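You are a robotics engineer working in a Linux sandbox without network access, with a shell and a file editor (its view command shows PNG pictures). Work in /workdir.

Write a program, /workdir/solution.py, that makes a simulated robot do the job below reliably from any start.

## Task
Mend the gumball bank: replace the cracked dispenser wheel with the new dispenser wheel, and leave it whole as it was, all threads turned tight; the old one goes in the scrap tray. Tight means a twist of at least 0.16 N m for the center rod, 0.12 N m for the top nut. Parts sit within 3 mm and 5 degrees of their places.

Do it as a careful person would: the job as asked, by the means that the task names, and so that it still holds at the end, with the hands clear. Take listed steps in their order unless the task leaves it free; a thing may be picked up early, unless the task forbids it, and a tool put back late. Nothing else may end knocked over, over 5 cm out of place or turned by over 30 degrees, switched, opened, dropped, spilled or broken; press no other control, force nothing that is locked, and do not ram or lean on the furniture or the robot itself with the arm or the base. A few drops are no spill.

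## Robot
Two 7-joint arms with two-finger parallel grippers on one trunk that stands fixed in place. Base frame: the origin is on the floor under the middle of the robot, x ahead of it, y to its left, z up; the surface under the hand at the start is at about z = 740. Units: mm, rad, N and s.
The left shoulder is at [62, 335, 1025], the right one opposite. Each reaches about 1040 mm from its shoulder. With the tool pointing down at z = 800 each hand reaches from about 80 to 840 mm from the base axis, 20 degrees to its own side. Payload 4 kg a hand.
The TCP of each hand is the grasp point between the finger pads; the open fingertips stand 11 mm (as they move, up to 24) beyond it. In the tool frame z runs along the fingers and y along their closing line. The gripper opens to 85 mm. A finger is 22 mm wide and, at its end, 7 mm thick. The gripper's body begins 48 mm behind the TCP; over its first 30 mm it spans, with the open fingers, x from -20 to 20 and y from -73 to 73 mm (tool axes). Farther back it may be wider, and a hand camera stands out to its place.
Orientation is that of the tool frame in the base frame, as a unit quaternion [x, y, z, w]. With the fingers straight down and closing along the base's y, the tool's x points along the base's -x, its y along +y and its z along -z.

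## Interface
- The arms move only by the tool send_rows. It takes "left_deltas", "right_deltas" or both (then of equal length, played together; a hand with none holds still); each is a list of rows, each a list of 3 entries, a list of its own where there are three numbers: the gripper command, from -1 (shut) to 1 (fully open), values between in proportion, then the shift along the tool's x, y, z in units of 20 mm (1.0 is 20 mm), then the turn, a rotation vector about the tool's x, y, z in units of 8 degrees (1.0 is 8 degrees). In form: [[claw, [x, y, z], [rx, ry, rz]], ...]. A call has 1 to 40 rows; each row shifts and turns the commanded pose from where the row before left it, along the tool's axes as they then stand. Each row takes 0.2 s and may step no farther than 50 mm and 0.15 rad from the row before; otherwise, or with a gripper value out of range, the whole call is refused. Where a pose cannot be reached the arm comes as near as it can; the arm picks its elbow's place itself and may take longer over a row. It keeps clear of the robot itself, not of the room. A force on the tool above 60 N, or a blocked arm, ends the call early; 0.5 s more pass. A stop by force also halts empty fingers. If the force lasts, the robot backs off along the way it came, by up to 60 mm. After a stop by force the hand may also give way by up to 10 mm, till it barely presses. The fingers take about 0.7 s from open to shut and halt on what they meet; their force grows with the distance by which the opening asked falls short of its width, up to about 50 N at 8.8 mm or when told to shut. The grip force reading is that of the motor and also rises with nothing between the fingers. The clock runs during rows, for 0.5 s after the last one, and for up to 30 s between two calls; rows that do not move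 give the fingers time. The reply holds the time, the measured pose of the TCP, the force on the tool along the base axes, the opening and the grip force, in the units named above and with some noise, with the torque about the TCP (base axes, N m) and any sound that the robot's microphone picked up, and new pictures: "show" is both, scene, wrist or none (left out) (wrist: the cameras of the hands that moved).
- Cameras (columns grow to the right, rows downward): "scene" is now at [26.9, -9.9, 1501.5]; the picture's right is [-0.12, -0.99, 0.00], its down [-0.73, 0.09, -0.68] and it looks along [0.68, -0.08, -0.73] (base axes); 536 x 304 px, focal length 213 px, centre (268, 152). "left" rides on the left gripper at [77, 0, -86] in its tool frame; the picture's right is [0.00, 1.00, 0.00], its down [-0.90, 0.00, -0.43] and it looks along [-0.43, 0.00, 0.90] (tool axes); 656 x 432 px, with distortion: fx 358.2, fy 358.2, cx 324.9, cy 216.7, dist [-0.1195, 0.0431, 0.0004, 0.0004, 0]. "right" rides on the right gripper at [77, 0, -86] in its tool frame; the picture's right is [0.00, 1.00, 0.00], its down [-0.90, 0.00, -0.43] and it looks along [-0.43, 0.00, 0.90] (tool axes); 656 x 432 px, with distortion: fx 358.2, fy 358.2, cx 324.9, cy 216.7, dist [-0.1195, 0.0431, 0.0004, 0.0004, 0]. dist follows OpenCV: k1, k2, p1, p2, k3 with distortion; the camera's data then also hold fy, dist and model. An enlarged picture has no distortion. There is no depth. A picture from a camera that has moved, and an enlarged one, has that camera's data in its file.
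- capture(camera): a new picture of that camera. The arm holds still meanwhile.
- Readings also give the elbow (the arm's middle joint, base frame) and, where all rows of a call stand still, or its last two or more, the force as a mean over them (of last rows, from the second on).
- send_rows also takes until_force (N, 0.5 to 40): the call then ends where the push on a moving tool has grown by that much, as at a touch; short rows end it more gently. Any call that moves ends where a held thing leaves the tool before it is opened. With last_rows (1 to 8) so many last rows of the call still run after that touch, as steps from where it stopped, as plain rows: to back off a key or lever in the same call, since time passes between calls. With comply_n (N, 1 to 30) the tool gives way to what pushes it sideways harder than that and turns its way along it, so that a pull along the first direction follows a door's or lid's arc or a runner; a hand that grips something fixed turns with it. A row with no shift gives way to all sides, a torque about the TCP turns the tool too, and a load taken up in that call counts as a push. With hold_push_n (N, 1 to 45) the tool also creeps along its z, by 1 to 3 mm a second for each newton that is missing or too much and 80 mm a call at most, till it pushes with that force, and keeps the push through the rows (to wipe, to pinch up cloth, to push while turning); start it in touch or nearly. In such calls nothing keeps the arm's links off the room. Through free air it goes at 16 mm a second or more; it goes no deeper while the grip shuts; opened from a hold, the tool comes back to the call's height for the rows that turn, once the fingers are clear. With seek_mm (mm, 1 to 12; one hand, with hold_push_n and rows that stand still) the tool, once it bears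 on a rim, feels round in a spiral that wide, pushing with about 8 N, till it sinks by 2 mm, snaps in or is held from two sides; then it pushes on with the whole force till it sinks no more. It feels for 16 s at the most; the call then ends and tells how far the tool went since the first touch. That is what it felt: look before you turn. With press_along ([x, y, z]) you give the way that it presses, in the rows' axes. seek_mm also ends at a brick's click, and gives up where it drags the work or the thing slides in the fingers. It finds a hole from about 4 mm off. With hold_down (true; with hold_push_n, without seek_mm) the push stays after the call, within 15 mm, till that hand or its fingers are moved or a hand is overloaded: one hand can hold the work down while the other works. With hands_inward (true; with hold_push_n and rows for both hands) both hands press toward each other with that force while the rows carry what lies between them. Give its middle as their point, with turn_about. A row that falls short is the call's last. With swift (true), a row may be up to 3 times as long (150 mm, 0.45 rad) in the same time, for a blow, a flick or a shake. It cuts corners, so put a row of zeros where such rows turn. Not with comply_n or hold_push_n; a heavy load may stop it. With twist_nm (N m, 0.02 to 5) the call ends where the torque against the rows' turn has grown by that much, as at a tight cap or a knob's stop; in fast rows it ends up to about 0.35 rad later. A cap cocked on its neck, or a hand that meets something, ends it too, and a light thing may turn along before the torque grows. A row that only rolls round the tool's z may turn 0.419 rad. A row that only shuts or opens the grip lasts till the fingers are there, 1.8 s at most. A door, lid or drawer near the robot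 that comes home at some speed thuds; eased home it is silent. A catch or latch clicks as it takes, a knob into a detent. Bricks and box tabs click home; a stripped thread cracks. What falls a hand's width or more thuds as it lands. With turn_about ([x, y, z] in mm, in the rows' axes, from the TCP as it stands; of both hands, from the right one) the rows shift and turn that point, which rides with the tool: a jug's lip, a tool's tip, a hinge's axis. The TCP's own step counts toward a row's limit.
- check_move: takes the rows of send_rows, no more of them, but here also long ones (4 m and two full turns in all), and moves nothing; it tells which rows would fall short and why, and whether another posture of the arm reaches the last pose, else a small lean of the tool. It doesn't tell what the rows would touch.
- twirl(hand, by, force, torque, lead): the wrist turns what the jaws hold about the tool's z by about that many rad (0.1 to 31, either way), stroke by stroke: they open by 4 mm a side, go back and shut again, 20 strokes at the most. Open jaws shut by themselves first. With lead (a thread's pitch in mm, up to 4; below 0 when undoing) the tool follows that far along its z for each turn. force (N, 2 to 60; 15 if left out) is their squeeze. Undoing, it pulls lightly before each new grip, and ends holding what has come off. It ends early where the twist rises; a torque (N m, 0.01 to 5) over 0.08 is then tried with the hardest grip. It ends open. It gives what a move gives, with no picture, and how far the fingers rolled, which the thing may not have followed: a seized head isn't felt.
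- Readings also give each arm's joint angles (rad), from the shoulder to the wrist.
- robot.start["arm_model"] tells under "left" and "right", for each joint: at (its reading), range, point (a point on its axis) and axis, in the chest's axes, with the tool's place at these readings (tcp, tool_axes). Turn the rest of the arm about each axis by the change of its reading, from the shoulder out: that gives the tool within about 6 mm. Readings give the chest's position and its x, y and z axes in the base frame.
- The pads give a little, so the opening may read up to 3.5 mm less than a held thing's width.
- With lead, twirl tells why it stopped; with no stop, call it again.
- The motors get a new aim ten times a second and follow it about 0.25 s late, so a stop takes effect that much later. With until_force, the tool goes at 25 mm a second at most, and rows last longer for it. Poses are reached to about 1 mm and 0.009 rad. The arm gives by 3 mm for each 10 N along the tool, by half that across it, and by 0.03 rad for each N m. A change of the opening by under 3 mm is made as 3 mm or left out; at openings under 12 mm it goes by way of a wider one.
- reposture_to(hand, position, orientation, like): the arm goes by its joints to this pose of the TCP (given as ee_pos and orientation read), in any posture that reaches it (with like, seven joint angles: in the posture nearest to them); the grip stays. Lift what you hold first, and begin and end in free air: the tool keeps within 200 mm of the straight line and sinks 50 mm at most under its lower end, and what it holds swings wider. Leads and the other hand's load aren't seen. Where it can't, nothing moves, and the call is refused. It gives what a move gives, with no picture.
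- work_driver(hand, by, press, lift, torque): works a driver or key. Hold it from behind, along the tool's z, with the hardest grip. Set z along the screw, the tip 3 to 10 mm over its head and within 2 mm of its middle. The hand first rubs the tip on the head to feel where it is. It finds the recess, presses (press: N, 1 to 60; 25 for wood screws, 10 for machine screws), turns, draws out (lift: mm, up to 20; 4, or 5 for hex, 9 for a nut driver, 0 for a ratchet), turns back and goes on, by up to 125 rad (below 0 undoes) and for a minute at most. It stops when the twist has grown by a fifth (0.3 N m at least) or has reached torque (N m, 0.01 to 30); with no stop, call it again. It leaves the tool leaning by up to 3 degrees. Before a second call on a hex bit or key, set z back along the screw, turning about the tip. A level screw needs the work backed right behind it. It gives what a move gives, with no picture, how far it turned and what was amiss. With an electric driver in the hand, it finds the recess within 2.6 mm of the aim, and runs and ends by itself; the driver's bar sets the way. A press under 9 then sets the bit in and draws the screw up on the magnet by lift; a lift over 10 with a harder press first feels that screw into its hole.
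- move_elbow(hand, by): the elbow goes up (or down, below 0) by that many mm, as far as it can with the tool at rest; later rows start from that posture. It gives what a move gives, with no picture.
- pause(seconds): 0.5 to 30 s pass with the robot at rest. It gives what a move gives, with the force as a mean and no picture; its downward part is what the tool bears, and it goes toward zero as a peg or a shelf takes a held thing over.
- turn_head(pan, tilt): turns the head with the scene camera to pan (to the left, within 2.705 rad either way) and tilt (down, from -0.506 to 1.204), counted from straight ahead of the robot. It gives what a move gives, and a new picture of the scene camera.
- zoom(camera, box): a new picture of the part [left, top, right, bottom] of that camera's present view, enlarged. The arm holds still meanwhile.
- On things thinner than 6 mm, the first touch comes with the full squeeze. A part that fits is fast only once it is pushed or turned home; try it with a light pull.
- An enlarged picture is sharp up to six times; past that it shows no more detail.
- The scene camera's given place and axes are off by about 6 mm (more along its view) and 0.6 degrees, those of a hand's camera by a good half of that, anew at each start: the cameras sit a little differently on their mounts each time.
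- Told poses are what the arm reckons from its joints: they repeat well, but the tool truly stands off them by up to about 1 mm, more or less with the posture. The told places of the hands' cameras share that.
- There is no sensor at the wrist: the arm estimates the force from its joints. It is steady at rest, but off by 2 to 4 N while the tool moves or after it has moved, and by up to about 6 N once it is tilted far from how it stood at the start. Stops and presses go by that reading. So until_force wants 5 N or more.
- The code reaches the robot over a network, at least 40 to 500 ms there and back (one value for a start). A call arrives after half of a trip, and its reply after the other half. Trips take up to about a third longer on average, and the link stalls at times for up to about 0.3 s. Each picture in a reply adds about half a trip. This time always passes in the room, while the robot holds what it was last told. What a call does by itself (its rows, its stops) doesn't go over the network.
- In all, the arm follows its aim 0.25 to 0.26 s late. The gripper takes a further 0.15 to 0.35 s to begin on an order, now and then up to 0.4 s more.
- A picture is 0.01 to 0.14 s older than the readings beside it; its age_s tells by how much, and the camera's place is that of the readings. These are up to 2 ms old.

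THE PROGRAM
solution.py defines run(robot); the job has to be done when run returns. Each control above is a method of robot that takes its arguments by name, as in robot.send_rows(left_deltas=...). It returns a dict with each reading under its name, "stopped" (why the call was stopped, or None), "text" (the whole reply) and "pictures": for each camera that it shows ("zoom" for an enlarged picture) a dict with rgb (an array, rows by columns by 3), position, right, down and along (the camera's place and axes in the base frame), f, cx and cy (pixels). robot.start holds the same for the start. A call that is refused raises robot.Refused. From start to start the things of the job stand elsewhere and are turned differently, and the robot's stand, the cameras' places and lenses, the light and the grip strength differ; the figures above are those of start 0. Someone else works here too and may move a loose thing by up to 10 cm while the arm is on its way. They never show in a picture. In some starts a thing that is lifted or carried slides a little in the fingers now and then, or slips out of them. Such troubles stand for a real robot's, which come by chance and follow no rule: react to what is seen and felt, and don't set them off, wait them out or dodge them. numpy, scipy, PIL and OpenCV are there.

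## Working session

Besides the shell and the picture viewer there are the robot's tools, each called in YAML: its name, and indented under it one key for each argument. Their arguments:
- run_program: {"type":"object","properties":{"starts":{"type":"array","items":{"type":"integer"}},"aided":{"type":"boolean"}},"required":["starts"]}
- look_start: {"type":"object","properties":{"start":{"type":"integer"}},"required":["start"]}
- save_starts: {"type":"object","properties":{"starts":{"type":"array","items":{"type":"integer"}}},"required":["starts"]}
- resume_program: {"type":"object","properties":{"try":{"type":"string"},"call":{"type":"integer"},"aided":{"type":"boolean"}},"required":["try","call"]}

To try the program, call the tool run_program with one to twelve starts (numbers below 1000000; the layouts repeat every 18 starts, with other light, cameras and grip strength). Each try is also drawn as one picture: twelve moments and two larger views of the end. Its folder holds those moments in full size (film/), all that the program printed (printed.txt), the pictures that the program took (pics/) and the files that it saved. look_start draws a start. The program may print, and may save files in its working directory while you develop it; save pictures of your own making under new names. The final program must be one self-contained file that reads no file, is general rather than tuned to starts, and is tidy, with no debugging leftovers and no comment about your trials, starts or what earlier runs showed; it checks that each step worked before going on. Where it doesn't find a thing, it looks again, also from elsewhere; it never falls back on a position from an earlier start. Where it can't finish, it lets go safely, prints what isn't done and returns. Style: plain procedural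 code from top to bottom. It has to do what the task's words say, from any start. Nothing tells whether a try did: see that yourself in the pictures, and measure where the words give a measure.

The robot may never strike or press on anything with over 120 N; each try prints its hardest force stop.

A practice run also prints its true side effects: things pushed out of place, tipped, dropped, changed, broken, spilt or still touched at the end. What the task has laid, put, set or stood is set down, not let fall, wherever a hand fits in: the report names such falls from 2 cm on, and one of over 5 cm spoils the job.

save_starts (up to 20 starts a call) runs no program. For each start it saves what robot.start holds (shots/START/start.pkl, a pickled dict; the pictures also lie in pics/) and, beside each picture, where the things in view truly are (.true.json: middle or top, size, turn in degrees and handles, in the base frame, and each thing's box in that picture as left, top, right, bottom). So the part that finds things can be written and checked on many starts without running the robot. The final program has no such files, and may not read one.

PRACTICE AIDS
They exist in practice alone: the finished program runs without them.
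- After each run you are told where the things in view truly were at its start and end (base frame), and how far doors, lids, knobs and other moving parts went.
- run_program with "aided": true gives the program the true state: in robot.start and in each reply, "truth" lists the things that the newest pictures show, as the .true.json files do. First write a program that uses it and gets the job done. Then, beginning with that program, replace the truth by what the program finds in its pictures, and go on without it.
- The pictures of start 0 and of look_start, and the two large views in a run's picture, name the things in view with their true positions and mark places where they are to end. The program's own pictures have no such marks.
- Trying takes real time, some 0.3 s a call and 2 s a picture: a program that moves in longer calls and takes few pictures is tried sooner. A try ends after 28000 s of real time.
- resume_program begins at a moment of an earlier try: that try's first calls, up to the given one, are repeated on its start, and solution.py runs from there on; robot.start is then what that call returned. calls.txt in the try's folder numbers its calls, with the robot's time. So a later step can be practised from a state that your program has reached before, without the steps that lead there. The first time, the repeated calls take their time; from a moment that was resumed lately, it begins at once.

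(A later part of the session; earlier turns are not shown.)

```bash
cd /workdir; cat src/c_motion.py src/d_look.py
```

```text
# ---------------------------------------------------------------- moving the arms

def note(reply):
    state.readings.update(reply)
    return reply


def tool_pose(hand):
    return (np.array(state.readings[hand + '_ee_pos'], float),
            Rotation.from_quat(state.readings[hand + '_orientation']).as_matrix())


def grip_width(hand):
    return state.readings[hand + '_grip_width']


def load_pose(hand):
    return compose(tool_pose(hand), state.arms[hand].load.pose)


def lose(name, place):
    """Notes that a part has to be looked for, and where it was last."""
    state.stack = [other for other in state.stack if other != name]
    state.places[name], state.lost = upright(place, state.table), name


def usable_yaw(hand, yaw):
    """The same direction, counted from the middle of the wrist's range."""
    return SIDE[hand] * 2.6 + wrap(yaw - SIDE[hand] * 2.6)


def by_comfort(hand, yaws):
    """Those of the turns about the vertical that the wrist can take, the most comfortable first."""
    yaws = [yaw for yaw in usable_yaw(hand, np.array(yaws)) if abs(yaw - SIDE[hand] * 2.6) < 2.9]
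    return sorted(yaws, key=lambda yaw: abs(yaw - SIDE[hand] * 1.6))


def lean_and_yaw(hand, rotation):
    """Splits a tool's rotation into its lean from straight down and its turn about the vertical."""
    axis = np.cross(-UP, rotation[:, 2])
    lean = axis / max(norm(axis), 1e-9) * np.arctan2(norm(axis), -rotation[2, 2])
    return lean, usable_yaw(hand, yaw_of((None, rot(-lean) @ rotation @ DOWN)))


def pointing_down(position, yaw, lean=np.zeros(3)):
    return np.array(position, float), rot(lean) @ rot_z(yaw) @ DOWN


def wrist_yaw(hand):
    """The tool's present turn about the vertical, counted as the wrist's last joint is wound."""
    wound = SIDE[hand] * (2.6 - state.readings[hand + '_joint angles'][-1])
    return wound + wrap(lean_and_yaw(hand, state.arms[hand].aim[1])[1] - wound)


def straight_way(hand, target):
    """Evenly spaced poses from the commanded one to a target, and the way's length with its turns counted in."""
    start, yaw_a = state.arms[hand].aim, wrist_yaw(hand)
    lean_a, (lean_b, yaw_b) = lean_and_yaw(hand, start[1])[0], lean_and_yaw(hand, target[1])
    roll = wrap(yaw_b - yaw_a) if abs(wrap(yaw_b - yaw_a)) < 0.3 else yaw_b - yaw_a
    length = max(norm((target[0] - start[0])[:2]), 80 * (abs(roll) + norm(lean_b - lean_a)))
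    return [pointing_down(start[0] + share * (target[0] - start[0]), yaw_a + share * roll,
                          lean_a + share * (lean_b - lean_a))
            for share in np.linspace(0, 1, 2 + int(max(length / 20, abs(roll) / 0.14)))], length


def raised(pose, height):
    return pose[0] + UP * height, pose[1]


def within_reach(hand, pose):
    """The pose, leant about the fingertips or the held part's foot as far as the arm's length demands."""
    arm = state.arms[hand]
    pivot = compose(pose, arm.load.pose)[0] if arm.load else pose[0] + 20 * pose[1][:, 2]
    axis = np.cross(pose[0] - arm.shoulder, UP)
    for angle in np.radians(np.arange(0, 35, 0.5)):
        turn = rot(axis / norm(axis) * angle)
        leant = pivot + turn @ (pose[0] - pivot), turn @ pose[1]
        if norm(leant[0] - arm.hand_length * leant[1][:, 2] - arm.shoulder) < arm.length - 12:
            break
    return leant


def row(hand, shift=STILL, turn=STILL):
    claw = float(np.clip(state.arms[hand].opening / 42.5 - 1, -1, 1))
    return [claw, (np.array(shift) / 20).tolist(), (np.degrees(turn) / 8).tolist()]


def rows_through(hand, poses, step, start=None):
    """Rows that lead from the commanded pose through the poses, none longer than step."""
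    rows, here = [], start or state.arms[hand].aim
    for pose in poses:
        origin, turn = here[0], rotvec(here[1].T @ pose[1])
        count = max(1, int(np.ceil(max(norm(pose[0] - origin) / step, norm(turn) / 0.145))))
        for _ in range(count):
            shift = here[1].T @ (pose[0] - origin) / count
            rows.append(row(hand, shift, turn / count))
            here = nudged(here, np.r_[shift, turn / count])
    return rows


def roll_rows(hand, angle, advance=0.0):
    count = int(abs(angle) / 0.41) + 1
    return [row(hand, [0, 0, advance / count], [0, 0, angle / count])] * count


def after_rows(pose, rows):
    for _, shift, turn in rows:
        pose = nudged(pose, np.r_[np.array(shift) * 20, np.radians(turn) * 8])
    return pose


def forget_aim(hand):
    state.arms[hand].aim, state.arms[hand].moves = tool_pose(hand), 0


def send(hand, rows, free=True, **options):
    """Plays rows and keeps track of the commanded pose. Tells whether a touch ended them.

    After a move through free air the tracked pose is drawn toward the measured one.
    """
    arm, stopped, state.busy = state.arms[hand], None, hand
    for first in range(0, len(rows), 40):
        stopped = note(state.robot.send_rows(**{hand + '_deltas': rows[first:first + 40]}, **options))['stopped']
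        arm.aim = after_rows(arm.aim, rows[first:first + 40])
        if stopped:
            break
    error = compose(invert(arm.aim), tool_pose(hand))
    if stopped or 'hold_push_n' in options or norm(error[0]) > 5 or norm(rotvec(error[1])) > 0.05:
        forget_aim(hand)
    elif free:
        arm.moves += 1
        arm.aim = nudged(arm.aim, np.r_[error[0], rotvec(error[1])] * max(1 / arm.moves, 0.25))
    if arm.load and ('left the tool' in (stopped or '') or grip_width(hand) < arm.load.width - 5):
        name, place, arm.load = arm.load.name, load_pose(hand)[0], None
        lose(name, place)
        raise Trouble(f'the {PARTS[name].label} slipped out of the fingers')
    if stopped and not options:
        raise Trouble(f'the {hand} arm was stopped: {stopped}')
    return bool(stopped)


def move(hand, *poses, step=25.0):
    send(hand, rows_through(hand, poses, step) + [row(hand)])


def feel_to(hand, *poses, force=6.0, step=2.0):
    """Moves on till something is touched; tells whether it was."""
    return send(hand, rows_through(hand, poses, step), free=False, until_force=force)


def set_opening(hand, opening):
    opening = min(opening, 85)
    if abs(opening - state.arms[hand].opening) > 0.5:
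        state.arms[hand].opening = opening
        send(hand, [row(hand)], free=False)


# ---------------------------------------------------------------- keeping clear of things

def discs(name, pose):
    """Level discs (x, y, radius, bottom, top) that cover a part."""
    part, tilt = PARTS[name], norm(pose[1][:2, 2])
    centres = pose[0] + np.outer(np.linspace(0, part.height, 2 + int(part.height / 30)), pose[1][:, 2])
    return [(x, y, part.radius, z - part.radius * tilt, z + part.radius * tilt) for x, y, z in centres]


def obstacles(but=None):
    """Discs that cover the bank, the loose parts, the tray and whatever else stands on the table."""
    found = [(*state.bank, radius, 0, state.table + top) for radius, top in ((77, 80), (55, 100), (6, POST))]
    for name in state.stack:
        found += discs(name, seat_pose(name)) if name != but else []
    for name, pose in state.places.items():
        found += discs(name, pose) if name != but else []
    if but not in state.places or not in_tray(state.places[but][0]):
        found.append((*state.tray, TRAY.radius, 0, state.table + TRAY.height))
    return np.array(found + [(x, y, 0, 0, state.table + 270) for x, y in state.clutter])


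def gaps(hand, pose, things):
    """Level and vertical gaps between each piece of the hand, with its load, and each of the things."""
    arm = state.arms[hand]
    half = (arm.load.width if arm.load else arm.opening) / 2
    balls = [(0, 0, -100, 50), (82, 0, -98, 38), (0, 0, -190, 55), (0, 0, -290, 70)]
    for y in (-1, 1):
        balls += [(0, y * (half + 6), fingertip(2 * half) - 11, 11), (0, y * (half + 14), -20, 17),
                  (0, y * (half / 2 + 27), -58, 26)]
    balls = np.array(balls, float)
    own = [(x, y, r, z - r, 0) for (x, y, z), r in zip(balls[:, :3] @ pose[1].T + pose[0], balls[:, 3])]
    own = np.array(own + (discs(arm.load.name, compose(pose, arm.load.pose)) if arm.load else []))[:, None]
    level = np.linalg.norm(own[..., :2] - things[:, :2], axis=2) - own[..., 2] - things[:, 2]
    return level, own[..., 3] - things[:, 4]


def clearance(hand, pose, things):
    level, vertical = gaps(hand, pose, things)
    return float(np.maximum(level, vertical).min())


def roomiest(hand, poses, things):
    """The first of the poses that has room enough, or else the one in which the hand is least crowded."""
    return min(poses, key=lambda pose: np.sum(np.minimum(np.maximum(*gaps(hand, pose, things)).min(1) - 25, 0) ** 2))


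def route(hand, target):
    """Poses that lead to a target, passing over whatever is in the way and no higher than that takes."""
    start, things = state.arms[hand].aim, np.vstack([obstacles(), (0, 0, 9999, 0, state.table)])
    poses, length = straight_way(hand, target)
    heights = np.full(len(poses), min(start[0][2], target[0][2]))
    heights[[0, -1]] = start[0][2], target[0][2]
    for index, pose in enumerate(poses if length > 12 else []):
        level, vertical = gaps(hand, pose, things)
        heights[index] = max(heights[index], pose[0][2] + 12 - vertical[level < 25].min())
    along = np.linspace(0, length, len(poses))
    heights = (heights - 1.2 * np.abs(np.subtract.outer(along, along))).max(1)
    poses = [raised(pose, height - pose[0][2]) for pose, height in zip(poses, heights)] + [target]
    poses = [within_reach(hand, pose) for pose in poses]
    return [pose for pose, before in zip(poses[:-1], [start] + poses)
            if norm(pose[0] - before[0]) + 100 * norm(rotvec(before[1].T @ pose[1])) > 2] + poses[-1:]


def reachable(hand, target):
    """Asks the robot whether the arm can follow the route to a target."""
    poses = route(hand, target)
    poses = [state.arms[hand].aim] + poses[:-1:1 + len(poses) // 30] + poses[-1:]
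    steps = [compose(invert(a), b) for a, b in zip(poses, poses[1:])]
    reply = state.robot.check_move(**{hand + '_deltas': [row(hand, shift, rotvec(turn)) for shift, turn in steps]})
    return 'short' not in reply['text'] and norm(poses[-1][0] - target[0]) < 1


def untwist(hand):
    """Takes a hand up and then, by the arm's joints, to its resting place in its usual posture, if there is a way."""
    arm = state.arms[hand]
    forget_aim(hand)
    move(hand, raised(arm.aim, max(0, state.table + 380 - arm.aim[0][2])))
    for shift, yaw in product(([0, 0, 0], [200, 0, 80]), (1.6, 4.0, 2.6, 0.3)):
        position, rotation = pointing_down(rest_pose(hand)[0] + shift, SIDE[hand] * yaw)
        with suppress(state.robot.Refused):
            note(state.robot.reposture_to(hand=hand, position=position.tolist(), like=arm.posture[:6] + [2.6 - yaw],
                                          orientation=Rotation.from_matrix(rotation).as_quat().tolist()))
            break
    forget_aim(hand)


def travel(hand, target):
    """Goes to a pose; feels its way down into it where there is little room."""
    for attempt in range(2):
        if attempt or state.readings[hand + '_joint angles'][5] < 0:
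            untwist(hand)
        poses = route(hand, target)
        cramped = len(poses) > 1 and clearance(hand, poses[-1], obstacles()) < 0
        move(hand, *poses[:len(poses) - cramped], step=36 if state.arms[hand].load else 48)
        if cramped and feel_to(hand, poses[-1], force=10, step=5):
            move(hand, poses[-2])
            raise Trouble(f'the {hand} hand met something on its way down')
        error = compose(invert(poses[-1]), tool_pose(hand))
        if norm(error[0]) < 8 and norm(rotvec(error[1])) < 0.08:
            return
    raise Trouble(f'the {hand} arm cannot reach {np.round(target[0])}')


def rest_pose(hand):
    return pointing_down(state.arms[hand].shoulder + [220, SIDE[hand] * 115, 95], SIDE[hand] * np.pi / 2)


def rest(hand):
    """Takes a hand up and aside, out of the head camera's view of the table."""
    if state.bank is None:
        move(hand, *straight_way(hand, rest_pose(hand))[0][1:], step=48)
        state.arms[hand].posture = list(state.readings[hand + '_joint angles'])
    else:
        travel(hand, rest_pose(hand))


# ---------------------------------------------------------------- looking

def look(camera, centre=None, radius=None):
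    """A view from a camera: all of it, or enlarged round a ball."""
    if camera == 'scene':
        whole, correction, fingers = state.scene, state.scene_correction, None
    else:
        arm = state.arms[camera]
        whole, correction, fingers = arm.camera, arm.correction, (tool_pose(camera), grip_width(camera))
        whole.pose = nudged(compose(tool_pose(camera), arm.mount), correction)
    if centre is None:
        return make_view(state.robot.capture(camera=camera)['pictures'][camera], correction, fingers, 1.4)
    size = np.array(whole.rgb.shape[1::-1])
    half = size * np.clip(radius * pixels_per_mm(whole, centre) / size[1], 1 / 12, 0.5)
    middle = np.clip(project(whole, centre), half, size - half)
    box = np.r_[np.ceil(middle - half), np.floor(middle + half)].astype(int).tolist()
    picture = state.robot.zoom(camera=camera, box=box)['pictures']['zoom']
    return make_view(picture, correction, fingers, 1.4 if radius < 100 else 1.0)


def look_at(hand, name, pose):
    part = PARTS[name]
    return look(hand, pose[0] + pose[1][:, 2] * part.height / 2, np.hypot(part.radius, part.height / 3) + 10)


def seat_pose(name):
    """Where a part sits in the bank; a threaded one stands higher by as much as it is undone."""
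    part = PARTS[name]
    return upright(state.bank, state.table + part.seat + state.undone.get(name, 0), state.yaws.get(part.shape, 0.0))


def bank_group(names):
    return [('stand', 0)] + [(PARTS[name].shape, PARTS[name].seat) for name in names]


def convincing(shape, share):
    """Whether enough of an outline was found; the clear globe and the mirroring steel show less of theirs."""
    return share > {'globe': 0.3, 'rod': 0.45, 'stand': 0.45}.get(shape, 0.6)


def match_part(view, name, pose, freedom, others=(), reach=8):
    """Fits a part near a pose. Gives its pose and the share of its outline that was found."""
    part = PARTS[name]
    group, shifts = [(part.shape, 0)], grid(reach, 1.0)
    pose = pose[0] + shifts[scan(view, group, pose, shifts, 1.0, others).argmax()], pose[1]
    if part.period:
        turns = np.linspace(-0.5, 0.5, 40, endpoint=False) * part.period
        shifts = grid(1, 1.0)
        scores = [scan(view, group, (pose[0], pose[1] @ rot_z(turn)), shifts, 1.0, others, True).max()
                  for turn in turns]
        pose = pose[0], pose[1] @ rot_z(turns[np.argmax(scores)])
    return refine(view, group, pose, [*freedom, 0.05 if part.period else 0], others, bool(part.period))


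def fit_part(view, name, pose, freedom, others=(), reach=8):
    """A part's pose as seen near the one expected, or None if it is not there."""
    pose, share = match_part(view, name, pose, freedom, others, reach)
< truncated lines 333-378 >
...[0])
    best, most = None, 0
    for kind in range(3):
        for _, _, pose in [match for match in rough if match[1] == kind][:3]:
            for reach in (2, 0):
                pose, share = match_part(view, name, pose, [3, 3, 3, 0.1, 0.1], others, reach)
            afloat = pose[0][2] - overhang(name, tilt_of(pose)) - state.table
            evidence = (share - 0.5) * len(visible_edges(view, group, pose, others, True)[0]) / np.hypot(afloat, 4)
            if evidence > most and plausible(name, pose) and likeness(view, part.shape, pose, part.colour) > 0.1:
                best, most = pose, evidence
    return best


def known_pixels(view, name):
    """A mask of where the things of known place show in a view, but for this part."""
    mask, (eye, axes) = np.zeros(view.rgb.shape[:2], np.uint8), view.pose
    for x, y, radius, bottom, top in obstacles(name):
        rims = np.vstack([circle(radius + 5, z, (x, y))[0] for z in np.linspace(max(bottom, state.table), top, 4)])
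        pixels = project(view, rims[(rims - eye) @ axes[:, 2] > 30])
        if len(pixels):
            cv2.fillConvexPoly(mask, cv2.convexHull(pixels.astype(np.int32)), 1)
    return mask


def likely_marks(view, name, near):
    """Marks on the table at which a view shows something besides the things known, or the outline of this part."""
    points, known = np.dstack([map_places(), np.full(MAP.shape, state.table)]), known_pixels(view, name)
    pixels = project(view, points)
    odd = ~plain_cells(view, near) & in_picture(view, pixels, 8) & (state.room > 0) & (sample(known, pixels) == 0)
    odd[odd] = unhidden(view, points[odd], [])
    labels, count = ndimage.label(ndimage.binary_opening(odd, np.ones((2, 2))))
    marks = [points[labels == index].mean(0) for index in range(1, count + 1) if (labels == index).sum() > 11]
    marks = sorted(marks, key=lambda mark: norm(mark[:2] - near))[:4]
    view.gx[known > 0], view.gy[known > 0] = 0, 0
    shapes = [middle(name, pose) for pose in candidates(view, name, near, 250) if state.room[cell(pose[0])] > 0]
    return shapes[:3] + marks if name == 'globe' else marks + shapes[:2]


def calibrate(hand, group, pose, top):
    """Finds how a hand's camera really sits, from views of one upright thing as the wrist turns and shifts.

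    Gives the thing's place, or None if it was not seen well in each view.
    """
    arm, sightings = state.arms[hand], []
    set_opening(hand, 85)
    for yaw, shift in ((1.6, (0, 0, 55)), (1.6, (-45, 0, 25)), (0.4, (0, 0, 0)), (1.6, (0, 0, 0)),
                       (3.2, (0, 0, 0)), (4.7, (0, 0, 0)), (4.7, (0, 0, 55))):
        travel(hand, pointing_down(pose[0] + UP * (top + 36) + shift, SIDE[hand] * yaw))
        reach = 12 if sightings else 24
        view = look(hand, pose[0] + UP * (top - 20), 36 + reach)
        shifts = np.vstack([grid(reach, 1.5) + UP * z for z in (-6, 0, 6)])
        seen = pose[0] + shifts[scan(view, group, pose, shifts, 1.5).argmax()], pose[1]
        for _ in range(2):
            seen, share = refine(view, group, seen, [3, 3, 6, 0.007, 0.007, 0])
        if not convincing(group[0][0], share):
            return None
        mark = seen[0] + seen[1][:, 2] * (top - 15)
        pose = upright(mark, pose[0][2])
        sightings.append((view.told, tool_pose(hand)[0], (mark - view.pose[0]) @ view.pose[1]))

    def misfit(x):
        """x: the camera's correction, the thing's shift and the lean of the true tool from the told one."""
        errors = [x[:3] / 4, x[3:6] / 0.007, x[8:10] / 0.003]
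        for told, tcp, seen in sightings:
            camera = nudged(told, x[:6])
            mark = pose[0] + [x[6], x[7], top - 15]
            expected = (tcp + rot([x[8], x[9], 0]) @ (mark - tcp) - camera[0]) @ camera[1]
            errors.append((expected[:2] / expected[2] - seen[:2] / seen[2]) * norm(seen) / 0.1)
            errors.append([(norm(expected) / norm(seen) - 1) / 0.003])
        return np.concatenate(errors)

    solution = least_squares(misfit, np.zeros(10), x_scale='jac')
    if np.sqrt(np.mean(solution.fun ** 2)) > 4:
        return None
    arm.correction = solution.x[:6]
    return pose[0][:2] + solution.x[6:8]


def turn_head(pan, tilt):
    picture = note(state.robot.turn_head(pan=pan, tilt=tilt))['pictures']['scene']
    state.scene = make_view(picture, state.scene_correction, blur=0.9)


def candidates(view, name, centre, reach):
    """Where in a view a part may be standing upright, best first."""
    part = PARTS[name]
    step = float(np.clip(2.5 / pixels_per_mm(view, np.r_[centre[:2], state.table]), 2.5, 5))
    poses = [upright((0, 0), state.table, yaw) for yaw in np.arange(0, part.period or 0.1, np.pi / 8)]
    matches = search(view, [(part.shape, 0)], poses, centre, reach, step, turned=True)
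    rated = [(score * likeness(view, part.shape, pose, part.colour), pose) for score, pose in matches]
    least = 0.06 if name == 'globe' else 0.12
    return [pose for score, pose in sorted(rated, key=lambda match: -match[0]) if score > least]


def survey():
    """Finds the bank, the new wheel and the tray with the head camera, and maps the table."""
    for hand in SIDE:
        rest(hand)
    ahead = np.array([620.0, 0.0, state.table])
    group = bank_group(['globe', 'collar', 'lid', 'nut'])
    for pan, tilt in ((0, 0.95), (0.3, 0.9), (-0.3, 0.9), (0, 0.75)):
        turn_head(pan, tilt)
        view = look('scene', ahead + [0, 500 * pan, 0], 420)
        banks = search(view, group, [upright(ahead, state.table)], ahead, 560, 5.0)
        wheels = candidates(view, 'new', ahead, 660)
        tray, misfit = tray_in(view, ahead[:2])
        if banks and banks[0][0] > 0.32 and wheels and misfit < 50:
            break
    else:
        raise Trouble('the bank, the new wheel and the tray were not all found')
    state.bank, state.tray, state.places['new'] = banks[0][1][0][:2], tray, wheels[0]
    map_table()


def map_table():
    """Maps the room on the table, and the rims of whatever stands there besides the job's things."""
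    xy, eye = map_places(), state.scene.pose[0]
    labels = ndimage.label(plain_cells(state.scene, state.bank))[0]
    around = (np.linalg.norm(xy - state.bank, axis=2) < 270) & (labels > 0)
    bare = ndimage.binary_closing(labels == np.bincount(labels[around], minlength=1).argmax())
    known = [(state.bank, height, 115) for height in range(0, 241, 20)]
    known += [(state.tray, 15, 140), (state.places['new'][0][:2], 10, 60)]
    hull = cv2.convexHull(np.argwhere(bare)[:, ::-1].astype(np.int32))
    top = cv2.fillConvexPoly(np.zeros(MAP.shape, np.uint8), hull, 1) > 0
    for place, height, radius in known:
        shadow = eye[:2] + (place - eye[:2]) * (eye[2] - state.table) / (eye[2] - state.table - height)
        bare |= top & (np.linalg.norm(xy - shadow, axis=2) < radius)
    clutter = ndimage.binary_opening(ndimage.binary_erosion(top, iterations=5) & ~bare, iterations=3)
    state.clutter = xy[clutter & ~ndimage.binary_erosion(clutter)][::3]
    state.room = ndimage.distance_transform_edt(top & ~clutter) * MAP.step


def find_bank(hand):
    """Measures the bank's axis and height, and on the way how the hand's camera sits."""
    nut = PARTS['nut']
    group = [(name, PARTS[name].seat) for name in ('nut', 'lid', 'collar')]
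    for _ in range(3):
        place = calibrate(hand, group, upright(state.bank, state.table), nut.seat + nut.height)
        if place is not None:
            break
        search_bank(hand)
    else:
        raise Trouble('the bank could not be measured')
    shift = np.r_[place - state.bank, 0]
    state.bank = place
    state.scene_correction[:3] += shift @ state.scene.pose[1]
    state.scene.pose = nudged(state.scene.told, state.scene_correction)
    state.tray = state.tray + shift[:2]
    state.places['new'] = state.places['new'][0] + shift, state.places['new'][1]
    map_table()
    rise = touch_top(hand, nut.seat + nut.height)
    if abs(rise) > 8:
        raise Trouble('the top nut was not felt where it was seen')
    state.table += rise
    arm = state.arms[hand]
    arm.correction[:3] += (0, 0, -rise) @ arm.mount[1]


def touch_top(hand, height):
    """Feels the top of the bank with the shut fingertips; tells how far it lies over the height expected."""
    pose = pointing_down([*state.bank, state.table + height + fingertip(0)], SIDE[hand] * np.pi / 2)
    travel(hand, raised(pose, 14))
    set_opening(hand, 0)
    for _ in range(2):
        touched = feel_to(hand, raised(pose, -10), step=1.5)
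        rise = tool_pose(hand)[0][2] - pose[0][2] if touched else np.inf
        if rise < 2:
            break
    move(hand, raised(pose, 18))
    set_opening(hand, 85)
    return rise


def search_bank(hand):
    """Finds the bank again with the head camera."""
    move(hand, within_reach(hand, raised(state.arms[hand].aim, max(0, state.table + 300 - tool_pose(hand)[0][2]))))
    rest(hand)
    pose = upright(state.bank, state.table)
    view = look('scene', pose[0] + UP * 100, 260)
    banks = search(view, bank_group(state.stack), [pose], pose[0], 200, 4.0)
    if not banks or banks[0][0] < 0.25:
        raise Trouble('the bank was not found again')
    state.bank = banks[0][1][0][:2]


def stack_top():
    return max([state.table + POST] + [seat_pose(name)[0][2] + PARTS[name].height for name in state.stack])


def see_on_bank(hand, name):
    """Looks from just above for a part at its seat. Gives its pose, or None."""
    others = [(shape, upright(state.bank, state.table + z))
              for shape, z in bank_group([other for other in state.stack if other not in (name, 'globe')])]
    view = look_at(hand, name, seat_pose(name))
    return fit_part(view, name, seat_pose(name), [2, 2, 0.3, 0.003, 0.003], others, 4)


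def measure_axis(hand):
    """Measures the bank's axis anew from the stand or, once it is in, the rod. Tells whether that was seen."""
    if 'rod' in state.stack:
        seen = see_on_bank(hand, state.stack[-1])
        exact = state.stack[-1] in ('rod', 'nut')
    else:
        pose, group = upright(state.bank, state.table), [('stand', 0)]
        others = [(PARTS[name].shape, seat_pose(name)) for name in state.stack]
        view, shifts = look(hand, pose[0] + UP * 110, 58), grid(5, 1.0)
        pose = pose[0] + shifts[scan(view, group, pose, shifts, 1.0, others).argmax()], pose[1]
        seen, share = refine(view, group, pose, [2, 2, 0.2, 0, 0, 0], others)
        seen, exact = seen if convincing('stand', share) else None, True
    if seen and (exact or norm(seen[0][:2] - state.bank) > 3):
        state.bank = seen[0][:2]
    return seen is not None


def hover_over_bank(hand, yaw):
    """Brings the open hand over the bank and makes sure where the bank is."""
    for _ in range(3):
        travel(hand, pointing_down([*state.bank, stack_top() + 38], yaw))
        before = state.bank
        if not measure_axis(hand):
            search_bank(hand)
        elif norm(state.bank - before) < 2:
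            return
    raise Trouble('the bank was not seen as it should be')


def see_load(hand):
    """Measures how the held part sits in the fingers."""
    load = state.arms[hand].load
    view, fits = look_at(hand, load.name, load_pose(hand)), []
    for slide in (0, 4, 8):
        pose = load_pose(hand)[0] + slide * tool_pose(hand)[1][:, 2], load_pose(hand)[1]
        for reach in (6, 0):
            pose, share = match_part(view, load.name, pose, [3, 3, 3, 0.05, 0.05], reach=reach)
        fits.append((share - 0.005 * slide, pose))
    share, pose = max(fits, key=lambda fit: fit[0])
    if convincing(PARTS[load.name].shape, share):
        load.pose = compose(invert(tool_pose(hand)), pose)


def look_down_on(hand, name, pose):
    """Takes the open hand over a loose part, as low as there is room, and makes out how it lies.

    After a grip on it has failed, the look is from another height.
    """
    centre, things = middle(name, pose), obstacles(name)
    top, yaws = max(z for *_, z in discs(name, pose)), by_comfort(hand, np.arange(12) * np.pi / 6)
    for height in (50, 110, 170, 250)[len(state.failed_grips) % 3:]:
        target = roomiest(hand, [pointing_down([*centre[:2], top + height], yaw) for yaw in yaws], things)
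        if clearance(hand, target, things) > 8:
            break
    travel(hand, target)
    return recognise(look(hand, centre, PARTS[name].size + 15), name, centre)


def search_table(hand, name):
    """Finds a loose part that is not where it was: looks from over that place, then from round about."""
    part, last = PARTS[name], state.places[name][0][:2]
    more = [np.r_[last, state.table + part.height / 2]]
    more += [np.r_[state.tray, state.table + 10]] * (norm(state.tray - last) < 200)
    for shift in ((0, -30), (-40, -230), (-40, 170), (-180, -30), (130, -30), (-100, -400), (-100, 340)):
        place = last + np.multiply(shift, [1, SIDE[hand]])
        place[0] = max(place[0], 290)
        target = pointing_down([*place, state.table + 300], SIDE[hand] * np.pi / 2)
        if norm(place - state.arms[hand].shoulder[:2]) > 800:
            continue
        travel(hand, target)
        view = look(hand)
        for mark in likely_marks(view, name, last) + more:
            seen = in_picture(view, project(view, mark)) and recognise(look(hand, mark, part.size + 25), name, mark)
            if seen:
                seen = look_down_on(hand, name, seen)
                if seen:
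                    state.places[name] = settled(seen)
                    return
                travel(hand, target)
    raise Trouble(f'the {part.label} was not found')


def settled(pose):
    """A measured pose, made exactly upright and level with the table or the tray's floor if it is nearly so."""
    if tilt_of(pose) > FLAT:
        return pose
    floor = state.table + TRAY.floor * in_tray(pose[0])
    return upright(pose[0], floor if abs(pose[0][2] - floor) < 7 else pose[0][2], yaw_of(pose))


def see_loose(hand, name):
    """Measures a loose part from where the hand is. Tells how far it lies from its known place."""
    pose = state.places[name]
    freedom = [3, 3, 0.3, 0.003, 0.003] if tilt_of(pose) < FLAT else [3, 3, 3, 0.05, 0.05]
    seen = fit_part(look_at(hand, name, pose), name, pose, freedom)
    if not seen:
        search_table(hand, name)
        return np.inf
    state.places[name] = settled(seen)
    return norm(seen[0] - pose[0])


def find_tray(hand):
    """Measures the tray with a hand's camera, from high enough to see past what the hand holds."""
    for height, shift in ((240, (0, 0)), (330, (0, 0)), (330, (0, 0)), (330, (0, -130)), (330, (-100, 100))):
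        travel(hand, pointing_down([*state.tray + shift, state.table + height], SIDE[hand] * np.pi / 2))
        place, misfit = tray_in(look(hand), state.tray)
        if place is not None:
            state.tray = place
        if misfit < 20:
            return
    raise Trouble('the scrap tray was not found')
```

```bash
cd /workdir; cat src/e_job.py
```

```text
# ---------------------------------------------------------------- handling parts

def grip_pose(name, pose, yaw, lean=0.0):
    """The grip on an upright part."""
    part, rotation = PARTS[name], pointing_down(STILL, yaw)[1] @ rot([0, lean, 0])
    return pose[0] + UP * (part.tips + 5.5 * abs(lean)) - rotation[:, 2] * fingertip(part.width), rotation


def side_grip(name, pose, yaw, lean=0.0, cant=0.0):
    """A grip across the widest place of a tipped part, as deep as the table lets the fingertips go.

    The fingers lean about their closing line and cant about the line across it.
    """
    part, rotation = PARTS[name], pointing_down(STILL, yaw)[1] @ rot([cant, 0, 0]) @ rot([0, lean, 0])
    waist = pose[0] + pose[1][:, 2] * part.waist + rotation[:, 0] * (5 * pose[1][2, 2] if lean == LEAN_BACK else 0)
    corner = np.abs(rotation[2, :2]) @ [11, part.girth / 2 + 9]
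    depth = min(5, (waist[2] - corner - state.table - 2) / -rotation[2, 2])
    return waist + rotation[:, 2] * (depth - fingertip(part.girth)), rotation


def grip_size(name, pose):
    return PARTS[name].width if tilt_of(pose) < FLAT else PARTS[name].girth


def choose_grip(hand, name, pose):
    """How to take a loose part, and whether that grip leans back so that it can turn a tipped part up.

    Where upright fingers have no room they lean away from what is in the way. Grips that failed are left out.
    """
    things, tilt = obstacles(name), tilt_of(pose)
    lying = abs(tilt - np.pi / 2) < 0.3

    def untried(grips):
        return [grip for grip in grips if all(norm(grip[0] - other[0]) > 15 or norm(grip[1] - other[1]) > 0.25
                                              for other in state.failed_grips)]

    if name == 'star':
        arms = np.arctan2(pose[1][1, 0], pose[1][0, 0]) + np.arange(4) * np.pi / 2
        yaws = by_comfort(hand, arms + np.pi / 4 * (tilt < FLAT))
    elif FLAT < tilt < np.pi - FLAT:
        yaws = np.arctan2(pose[1][1, 2], pose[1][0, 2]) + np.array([np.pi, 0])
    else:
        yaws = by_comfort(hand, np.arange(12) * np.pi / 6)
    turning = yaws if tilt > np.pi - FLAT else yaws[:1] if lying else []
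    for grip in untried([side_grip(name, pose, yaw, LEAN_BACK) for yaw in turning]):
        if clearance(hand, grip, things) > 12 and reachable(hand, hover(name, pose, grip)):
            return grip, True
    grips = []
    for leans, cants in (((0,), (0,)), ((0, -0.3, 0.3), (0, -0.25, 0.25) if lying else (0,))):
        grips += [grip_pose(name, pose, yaw, lean) if tilt < FLAT else side_grip(name, pose, yaw, lean, cant)
                  for yaw in yaws for lean in leans for cant in cants]
        grip = roomiest(hand, [within_reach(hand, grip) for grip in untried(grips) or grips], things)
        if untried([grip]) and clearance(hand, grip, things) > 5:
            break
    return grip, False


def hover(name, pose, grip):
    """The pose, back along the fingers from a grip, in which the fingertips just clear the part."""
    top = max(z for *_, z in discs(name, pose))
    rise = top + 16 - (grip[0] + grip[1][:, 2] * fingertip(grip_size(name, pose)))[2]
    return nudged(grip, [0, 0, rise / grip[1][2, 2], 0, 0, 0])


def close_on(hand, name, pose):
    """Shuts the fingers on a part that is at the pose, and checks that they hold it."""
    width, held = grip_size(name, pose), compose(invert(tool_pose(hand)), pose)
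    set_opening(hand, width - 8.5)
    if not -4.5 < grip_width(hand) - width < 2.5:
        set_opening(hand, width + 14)
        raise Trouble(f'the fingers did not close on the {PARTS[name].label}')
    state.arms[hand].load = SimpleNamespace(name=name, pose=held, width=grip_width(hand))


def let_go(hand):
    load, state.arms[hand].load = state.arms[hand].load, None
    set_opening(hand, load.width + 20)


def reach_down(hand, grip):
    """Lowers the open fingers round a part, and backs off if they meet anything."""
    move(hand, nudged(grip, [0, 0, (state.arms[hand].aim[0] - grip[0]) @ grip[1][:, 2], 0, 0, 0]))
    start = state.arms[hand].aim
    if feel_to(hand, grip, force=12, step=5):
        move(hand, start)
        raise Trouble('the fingers met something on their way down')


def carrying(hand, pose):
    """The tool's pose that puts the held part at a pose."""
    return compose(pose, invert(state.arms[hand].load.pose))


def carrying_upright(hand, xy, z, yaw):
    """The tool's pose that has the held part upright with its foot there, the wrist turned by about yaw."""
    held = state.arms[hand].load.pose
    return carrying(hand, upright(xy, z, yaw_of(compose(pointing_down(STILL, yaw), held))))


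def foot_height(hand):
    return load_pose(hand)[0][2]


def held_straight(hand):
    """Whether the held part is upright between upright fingers, in its usual grip."""
    load = state.arms[hand].load
    return load.pose[1][2, 2] < -0.99 and load.width < PARTS[load.name].width + 5


def pick_up(hand, name):
    """Takes a loose part from the table, wherever it is now.

    One that lies tipped or in a tight place is first laid down again, till it stands upright and free.
    """
    if state.failed_grips:
        search_table(hand, name)
    for _ in range(12):
        pose = state.places[name]
        set_opening(hand, grip_size(name, pose) + 20)
        grip, turning = choose_grip(hand, name, pose)
        state.failed_grips.append(grip)
        travel(hand, hover(name, pose, grip))
        if see_loose(hand, name) > 5:
            state.failed_grips.pop()
            continue
        seen = state.places[name]
        turn = rot_z(wrap(yaw_of(seen) - yaw_of(pose), np.pi / 2) * (name == 'star' and tilt_of(seen) < FLAT))
        reach_down(hand, (middle(name, seen) + turn @ (grip[0] - middle(name, pose)), turn @ grip[1]))
        close_on(hand, name, seen)
        del state.places[name]
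        state.failed_grips.clear()
        move(hand, nudged(state.arms[hand].aim, [0, 0, -14 if held_straight(hand) else -50, 0, 0, 0]), step=8)
        if held_straight(hand):
            return
        lay_down(hand, turning)
    raise Trouble(f'the {PARTS[name].label} could not be picked up')


def free_spots(hand, name, both_hands=False, avoid=()):
    """Places for a part on the table, best first: near the bank, in easy reach, with room for the hand all round."""
    xy = map_places()[::2, ::2].reshape(-1, 2)
    room = [state.room[cell(xy)] - 115, np.linalg.norm(xy - state.bank, axis=1) - 195,
            np.linalg.norm(xy - state.tray, axis=1) - 175, state.bank[0] - 60 - xy[:, 0], xy[:, 0] - 290]
    for other in SIDE if both_hands else [hand]:
        room.append(640 - np.linalg.norm(xy - state.arms[other].shoulder[:2], axis=1))
    for other, pose in state.places.items():
        apart = 160 if 'globe' in (name, other) else 135 if 'rod' in (name, other) else 95
        room.append(np.linalg.norm(xy - pose[0][:2], axis=1) - apart)
    room += [np.linalg.norm(xy - place, axis=1) - 95 for place in avoid]
    wish = state.bank + [-60, SIDE[hand] * (-80 if both_hands else 90)]
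    return xy[np.argsort(np.linalg.norm(xy - wish, axis=1) - 20 * np.minimum(np.min(room, 0), 0))]


def lower_onto(hand, xy, z, yaw):
    """Lowers the held part upright until it bears; tells whether that was at the height z."""
    see_load(hand)
    move(hand, within_reach(hand, carrying_upright(hand, xy, max(z + 8, foot_height(hand) - 4), yaw)), step=8)
    for force, slack in ((6, 3), (9, 6)):
        touched = feel_to(hand, within_reach(hand, carrying_upright(hand, xy, z - 12, yaw)), force=force, step=3)
        if foot_height(hand) < z + slack:
            return touched
    return False


def leave(hand):
    """Lets go of the upright part that has been set down, and sees that it stands there."""
    name, pose = state.arms[hand].load.name, load_pose(hand)
    state.places[name] = pose = settled(upright(pose[0], pose[0][2], yaw_of(pose)))
    let_go(hand)
    move(hand, hover(name, pose, state.arms[hand].aim))
    see_loose(hand, name)


def park(hand):
    """Sets the held part down on a free place of the table."""
    name, tried = state.arms[hand].load.name, []
    for _ in range(3):
        spot = free_spots(hand, name, name == 'old', tried)[0]
        yaws = by_comfort(hand, SIDE[hand] * np.arange(1, 10) * np.pi / 6)
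        target = roomiest(hand, [carrying_upright(hand, spot, state.table, yaw) for yaw in yaws], obstacles())
        travel(hand, raised(target, 16))
        if lower_onto(hand, spot, state.table, lean_and_yaw(hand, target[1])[1]):
            leave(hand)
            return
        tried.append(spot)
        move(hand, raised(state.arms[hand].aim, 25))
    raise Trouble(f'no free place was found for the {PARTS[name].label}')


def laying_pose(hand, leaning):
    """The tool's pose, leaning so but for a turn about the vertical, that lays the held part on the table.

    There is room at that place to take the part again with the fingers leaning back.
    """
    load, things = state.arms[hand].load, obstacles()
    pose = compose((np.zeros(3), leaning), load.pose)
    height = state.table + overhang(load.name, tilt_of(pose)) - pose[0][2]
    lying = abs(tilt_of(pose) - np.pi / 2) < 0.3
    bearing = np.arctan2(-pose[1][1, 2], -pose[1][0, 2]) if lying else lean_and_yaw(hand, leaning)[1]
    for spot in free_spots(hand, load.name)[:2000:5]:
        for yaw in SIDE[hand] * np.radians([90, 120, 60, 150]):
            turn = rot_z(yaw - bearing)
            target = np.r_[spot - (turn @ middle(load.name, pose))[:2], height], turn @ leaning
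            again = side_grip(load.name, compose(target, load.pose), yaw, LEAN_BACK)
            if (min(clearance(hand, target, things), clearance(hand, again, things)) > 25
                    and state.room[cell(target[0] - 300 * target[1][:, 2])] > 0
                    and reachable(hand, raised(target, 25))):
                return target
    raise Trouble(f'there is no room to lay the {PARTS[load.name].label} down')


def lay_down(hand, turning):
    """Lays the held part on a roomy place: as it lay or, if turning, as near to upright as the fingers can lean."""
    arm = state.arms[hand]
    name = arm.load.name
    see_load(hand)
    swing = min(tilt_of(load_pose(hand)), LEAN_OVER - np.arcsin(arm.aim[1][2, 0])) if turning else 0
    target = laying_pose(hand, arm.aim[1] @ rot([0, swing, 0]))
    travel(hand, raised(target, 25))
    if not feel_to(hand, raised(target, -10 - PARTS[name].radius), step=3):
        raise Trouble(f'the {PARTS[name].label} did not come to bear on the table')
    state.places[name] = load_pose(hand)
    let_go(hand)
    back = nudged(arm.aim, [0, 0, -45 - PARTS[name].radius, 0, 0, 0])
    move(hand, back, raised(back, 40), step=12)
    seen = look_down_on(hand, name, state.places[name])
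    if seen:
        state.places[name] = settled(seen)
    else:
        search_table(hand, name)


# ---------------------------------------------------------------- threads

def regrip(hand, name, way):
    """Opens, winds the wrist back and grips a threaded part anew, for a stroke: way 1 tightens, -1 undoes."""
    arm, pose, yaw = state.arms[hand], seat_pose(name), SIDE[hand] * 2.6 + way * STROKE / 2
    arm.load, arm.opening = None, PARTS[name].width + 11
    rows = [row(hand)] + roll_rows(hand, wrist_yaw(hand) - yaw)
    send(hand, rows + rows_through(hand, [grip_pose(name, pose, yaw)], 10, after_rows(arm.aim, rows)))
    close_on(hand, name, pose)


def stroke(hand, name, way):
    """Turns a threaded part as far as the wrist goes in one grip, following its thread."""
    lead = way * STROKE / (2 * np.pi) * PITCH
    regrip(hand, name, way)
    send(hand, roll_rows(hand, way * STROKE, lead), free=False)
    state.undone[name] = min(state.undone.get(name, 0) - lead, THREAD)


def comes_up(hand):
    """Pulls lightly; tells whether the held part follows."""
    before = tool_pose(hand)[0][2]
    send(hand, [row(hand, [0, 0, -2.5])], free=False)
    if tool_pose(hand)[0][2] - before > 1.3:
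        return True
    send(hand, [row(hand, [0, 0, 2.5])], free=False)
    return False


def unscrew(hand, name):
    """Undoes a threaded part stroke by stroke; ends holding it."""
    for _ in range(24):
        stroke(hand, name, -1)
        if state.undone[name] > 4 and comes_up(hand):
            state.undone[name] = THREAD
            return
    raise Trouble(f'the {PARTS[name].label} does not come off')


def start_thread(hand):
    """Turns the held part about the bank's axis under a light push; tells whether its thread has bitten."""
    arm = state.arms[hand]
    pose = compose(arm.aim, arm.load.pose)
    sweep = wrist_yaw(hand) - (SIDE[hand] * 2.6 - 2.65)
    poses = [carrying(hand, (pose[0], rot_z(-angle) @ pose[1])) for angle in np.linspace(0, sweep, 40)[1:]]
    send(hand, rows_through(hand, poses, 10), free=False, hold_push_n=5)
    if comes_up(hand):
        return False
    state.undone[arm.load.name] -= sweep / (2 * np.pi) * PITCH
    return True


def tighten(hand, name):
    """Runs a started thread down and turns it tight."""
    part = PARTS[name]
    while state.undone[name] > 2.2:
        stroke(hand, name, 1)
    regrip(hand, name, 0)
    state.arms[hand].load = None
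    for _ in range(5):
        stopped = note(state.robot.twirl(hand=hand, by=31, force=30, torque=TWIST[name], lead=PITCH))['stopped']
        forget_aim(hand)
        state.arms[hand].opening = grip_width(hand)
        if 'twist' in (stopped or ''):
            break
    set_opening(hand, part.width + 20)
    withdraw(hand)
    rise = touch_top(hand, part.seat + part.height)
    if 'twist' not in (stopped or '') or abs(rise) > 1.5:
        state.undone[name] = float(np.clip(rise, 0, THREAD))
        raise Trouble(f'the {part.label} did not turn tight on its seat')
    del state.undone[name]
    measure_axis(hand)


# ---------------------------------------------------------------- the job

def withdraw(hand):
    """Draws the hand, with what it holds, straight up till it is clear of the bank."""
    arm = state.arms[hand]
    rise = stack_top() + 14 - (foot_height(hand) if arm.load else tool_pose(hand)[0][2] - 24)
    if rise > 0:
        move(hand, *[within_reach(hand, raised(arm.aim, step)) for step in np.linspace(0, rise, 7)[1:]], step=12)


def lift_off(hand, name):
    """Grips the top part of the bank, undoes it if it is threaded, and draws it up clear."""
    part, yaw = PARTS[name], SIDE[hand] * (3 * np.pi / 4 if name == 'star' else np.pi / 2)
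    set_opening(hand, part.width + 14)
    hover_over_bank(hand, yaw)
    seen = see_on_bank(hand, name)
    if not seen:
        raise Trouble(f'the {part.label} was not seen on the bank')
    state.yaws.setdefault(part.shape, yaw_of(seen))
    if name == 'star':
        yaw += wrap(yaw_of(seen) + np.pi / 4 - yaw, np.pi / 2)
    reach_down(hand, grip_pose(name, seen, yaw))
    if name in TWIST:
        unscrew(hand, name)
    else:
        close_on(hand, name, seen)
    state.stack.remove(name)
    withdraw(hand)


def put_on(hand):
    """Lowers the held part over the post or the rod onto its seat, or onto the start of its thread."""
    name = state.arms[hand].load.name
    part, yaw = PARTS[name], SIDE[hand] * (2.6 if name in TWIST else np.pi / 2) + (2.65 if name in TWIST else 0)
    seat = seat_pose(name)[0][2]

    def over_axis(z):
        turn = yaw
        if part.period:
            lying = yaw_of(compose(pointing_down(STILL, yaw), state.arms[hand].load.pose))
            turn += wrap(state.yaws[part.shape] - lying, part.period)
        return within_reach(hand, carrying_upright(hand, state.bank, z, turn))

    see_load(hand)
    for _ in range(2):
        travel(hand, over_axis(stack_top() + 14))
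        see_load(hand)
        move(hand, over_axis(stack_top() + 4), step=8)
        feel_to(hand, *[over_axis(z) for z in np.linspace(stack_top() + 4, seat - 8, 8)[1:]], step=4)
        if foot_height(hand) > seat + (1.0 if name == 'nut' else 2.5):
            send(hand, [row(hand)] * 3, free=False, hold_push_n=8, seek_mm=4)
        if abs(foot_height(hand) - seat) < 2.5 and (name not in TWIST or start_thread(hand)):
            state.stack.append(name)
            return
        withdraw(hand)
    raise Trouble(f'the {part.label} does not go onto its seat')


def take_off(hand, name):
    lift_off(hand, name)
    park(hand)


def fit_in(hand, name):
    pick_up(hand, name)
    put_on(hand)
    if name not in TWIST:
        let_go(hand)
        withdraw(hand)
        check_seated(hand, name)


def check_seated(hand, name):
    if not see_on_bank(hand, name):
        lose(name, state.bank)
        raise Trouble(f'the {PARTS[name].label} was not seen on its seat')
    measure_axis(hand)


def scrap_old_wheel(worker):
    """Lays the cracked wheel in the tray, with whichever hand is nearer to the tray."""
    hand = min(SIDE, key=lambda side: norm(state.arms[side].shoulder[:2] - state.tray))
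    if hand != worker:
        far = norm((state.places['old'][0] - state.arms[hand].shoulder)[:2]) > 720
        if far or tilt_of(state.places['old']) > FLAT and not state.arms[hand].correction.any():
            pick_up(worker, 'old')
            park(worker)
        rest(worker)
    for _ in range(3):
        wheel = upright(state.places['old'][0], state.table)
        if state.arms[hand].correction.any() or calibrate(hand, [('wheel', 0)], wheel, 30) is not None:
            break
        search_table(hand, 'old')
    else:
        raise Trouble(f'the {hand} camera could not be checked against the cracked wheel')
    pick_up(hand, 'old')
    yaw = SIDE[hand] * np.pi / 2
    for _ in range(3):
        find_tray(hand)
        travel(hand, carrying_upright(hand, state.tray, state.table + TRAY.height + 14, yaw))
        if lower_onto(hand, state.tray, state.table + TRAY.floor, yaw):
            break
    else:
        raise Trouble('the cracked wheel could not be set down in the tray')
    leave(hand)
    find_tray(hand)
    see_loose(hand, 'old')
    if norm(state.places['old'][0][:2] - state.tray) > 40:
        raise Trouble('the cracked wheel was not seen in the tray')
    state.scrapped = True
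    if hand != worker:
        rest(hand)


def next_step():
    """Does the next thing that is to be done; tells whether there was any."""
    hand, order = state.worker, ('new', *ABOVE_WHEEL)
    if hand is None:
        survey()
        hand = min(SIDE, key=lambda side: norm(state.arms[side].shoulder[:2] - state.bank) + 40 * SIDE[side])
        find_bank(hand)
        state.worker = hand
    elif 'old' in state.stack:
        take_off(hand, state.stack[-1])
    elif not state.scrapped:
        scrap_old_wheel(hand)
    elif state.stack and state.stack[-1] in state.undone:
        tighten(hand, state.stack[-1])
    elif len(state.stack) < len(order):
        fit_in(hand, order[len(state.stack)])
    else:
        return False
    return True


def find_lost(hand):
    """Finds the part that was lost: on its seat if that was near the bank, else on the table."""
    name = state.lost
    if norm(state.places[name][0][:2] - state.bank) < 100:
        top = max(stack_top(), seat_pose(name)[0][2] + PARTS[name].height)
        move(hand, within_reach(hand, raised(state.arms[hand].aim, max(0, top + 38 - tool_pose(hand)[0][2]))))
        for yaw in (1.6, 3.1, 4.6):
            travel(hand, pointing_down([*state.bank, top + 38], SIDE[hand] * yaw))
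            if see_on_bank(hand, name):
                del state.places[name]
                state.stack.append(name)
                return
    search_table(hand, name)


def recover(hand):
    """Frees a hand after a step has failed, and finds what it has lost."""
    arm = state.arms[hand]
    if arm.load and arm.load.name in state.stack:
        let_go(hand)
    if state.lost:
        set_opening(hand, PARTS[state.lost].width + 20)
    if state.bank is not None and norm(tool_pose(hand)[0][:2] - state.bank) < 60:
        withdraw(hand)
    if arm.load and held_straight(hand):
        park(hand)
    elif arm.load:
        lay_down(hand, False)
    if state.lost:
        find_lost(hand)
        state.lost = None


def stand_back(hand):
    """Lowers whatever a hand still holds till it bears, lets go of it and takes the hand away."""
    if state.arms[hand].load:
        feel_to(hand, raised(state.arms[hand].aim, state.table - 40 - tool_pose(hand)[0][2]), step=4)
        name, pose = state.arms[hand].load.name, load_pose(hand)
        let_go(hand)
        move(hand, within_reach(hand, raised(state.arms[hand].aim, PARTS[name].height + 20)))
        state.places[name] = pose
    rest(hand)


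def left_to_do():
    missing = [name for name in ('new', *ABOVE_WHEEL) if name not in state.stack]
    return (['the cracked wheel is not in the scrap tray'] * (not state.scrapped)
            + [f'the {PARTS[name].label} is not in the bank' for name in missing]
            + [f'the {PARTS[name].label} is not tight' for name in state.undone if name not in missing])


def set_up(robot):
    start = robot.start
    state.__dict__.update(robot=robot, readings=dict(start), arms={}, worker=None, busy=None, table=740.0, bank=None,
                          tray=None, places={}, yaws={}, clutter=[], stack=['old', *ABOVE_WHEEL], undone={},
                          failed_grips=[], lost=None, scrapped=False, scene_correction=np.zeros(6))
    for hand in SIDE:
        model, camera = start['arm_model'][hand], make_view(start['pictures'][hand])
        shoulder, elbow, wrist = np.array(model['point'])[[1, 3, 5]]
        state.arms[hand] = SimpleNamespace(
            shoulder=start['chest position'] + shoulder @ np.array(start['chest axes']),
            length=norm(elbow - shoulder) + norm(wrist - elbow), hand_length=norm(model['tcp'] - wrist),
            camera=camera, mount=compose(invert(tool_pose(hand)), camera.told), correction=np.zeros(6),
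            aim=tool_pose(hand), moves=1, opening=85.0, load=None, posture=None)


def run(robot):
    set_up(robot)
    for _ in range(ATTEMPTS):
        try:
            if state.busy:
                recover(state.busy)
            while next_step():
                pass
            break
        except (Trouble, robot.Refused) as trouble:
            print(f'Trouble: {trouble}.')
    for hand in SIDE:
        try:
            stand_back(hand)
        except (Trouble, robot.Refused) as trouble:
            print(f'Trouble: {trouble}.')
    print('Not done: ' + '; '.join(left_to_do()) + '.' if left_to_do() else 'The bank is mended.')
```

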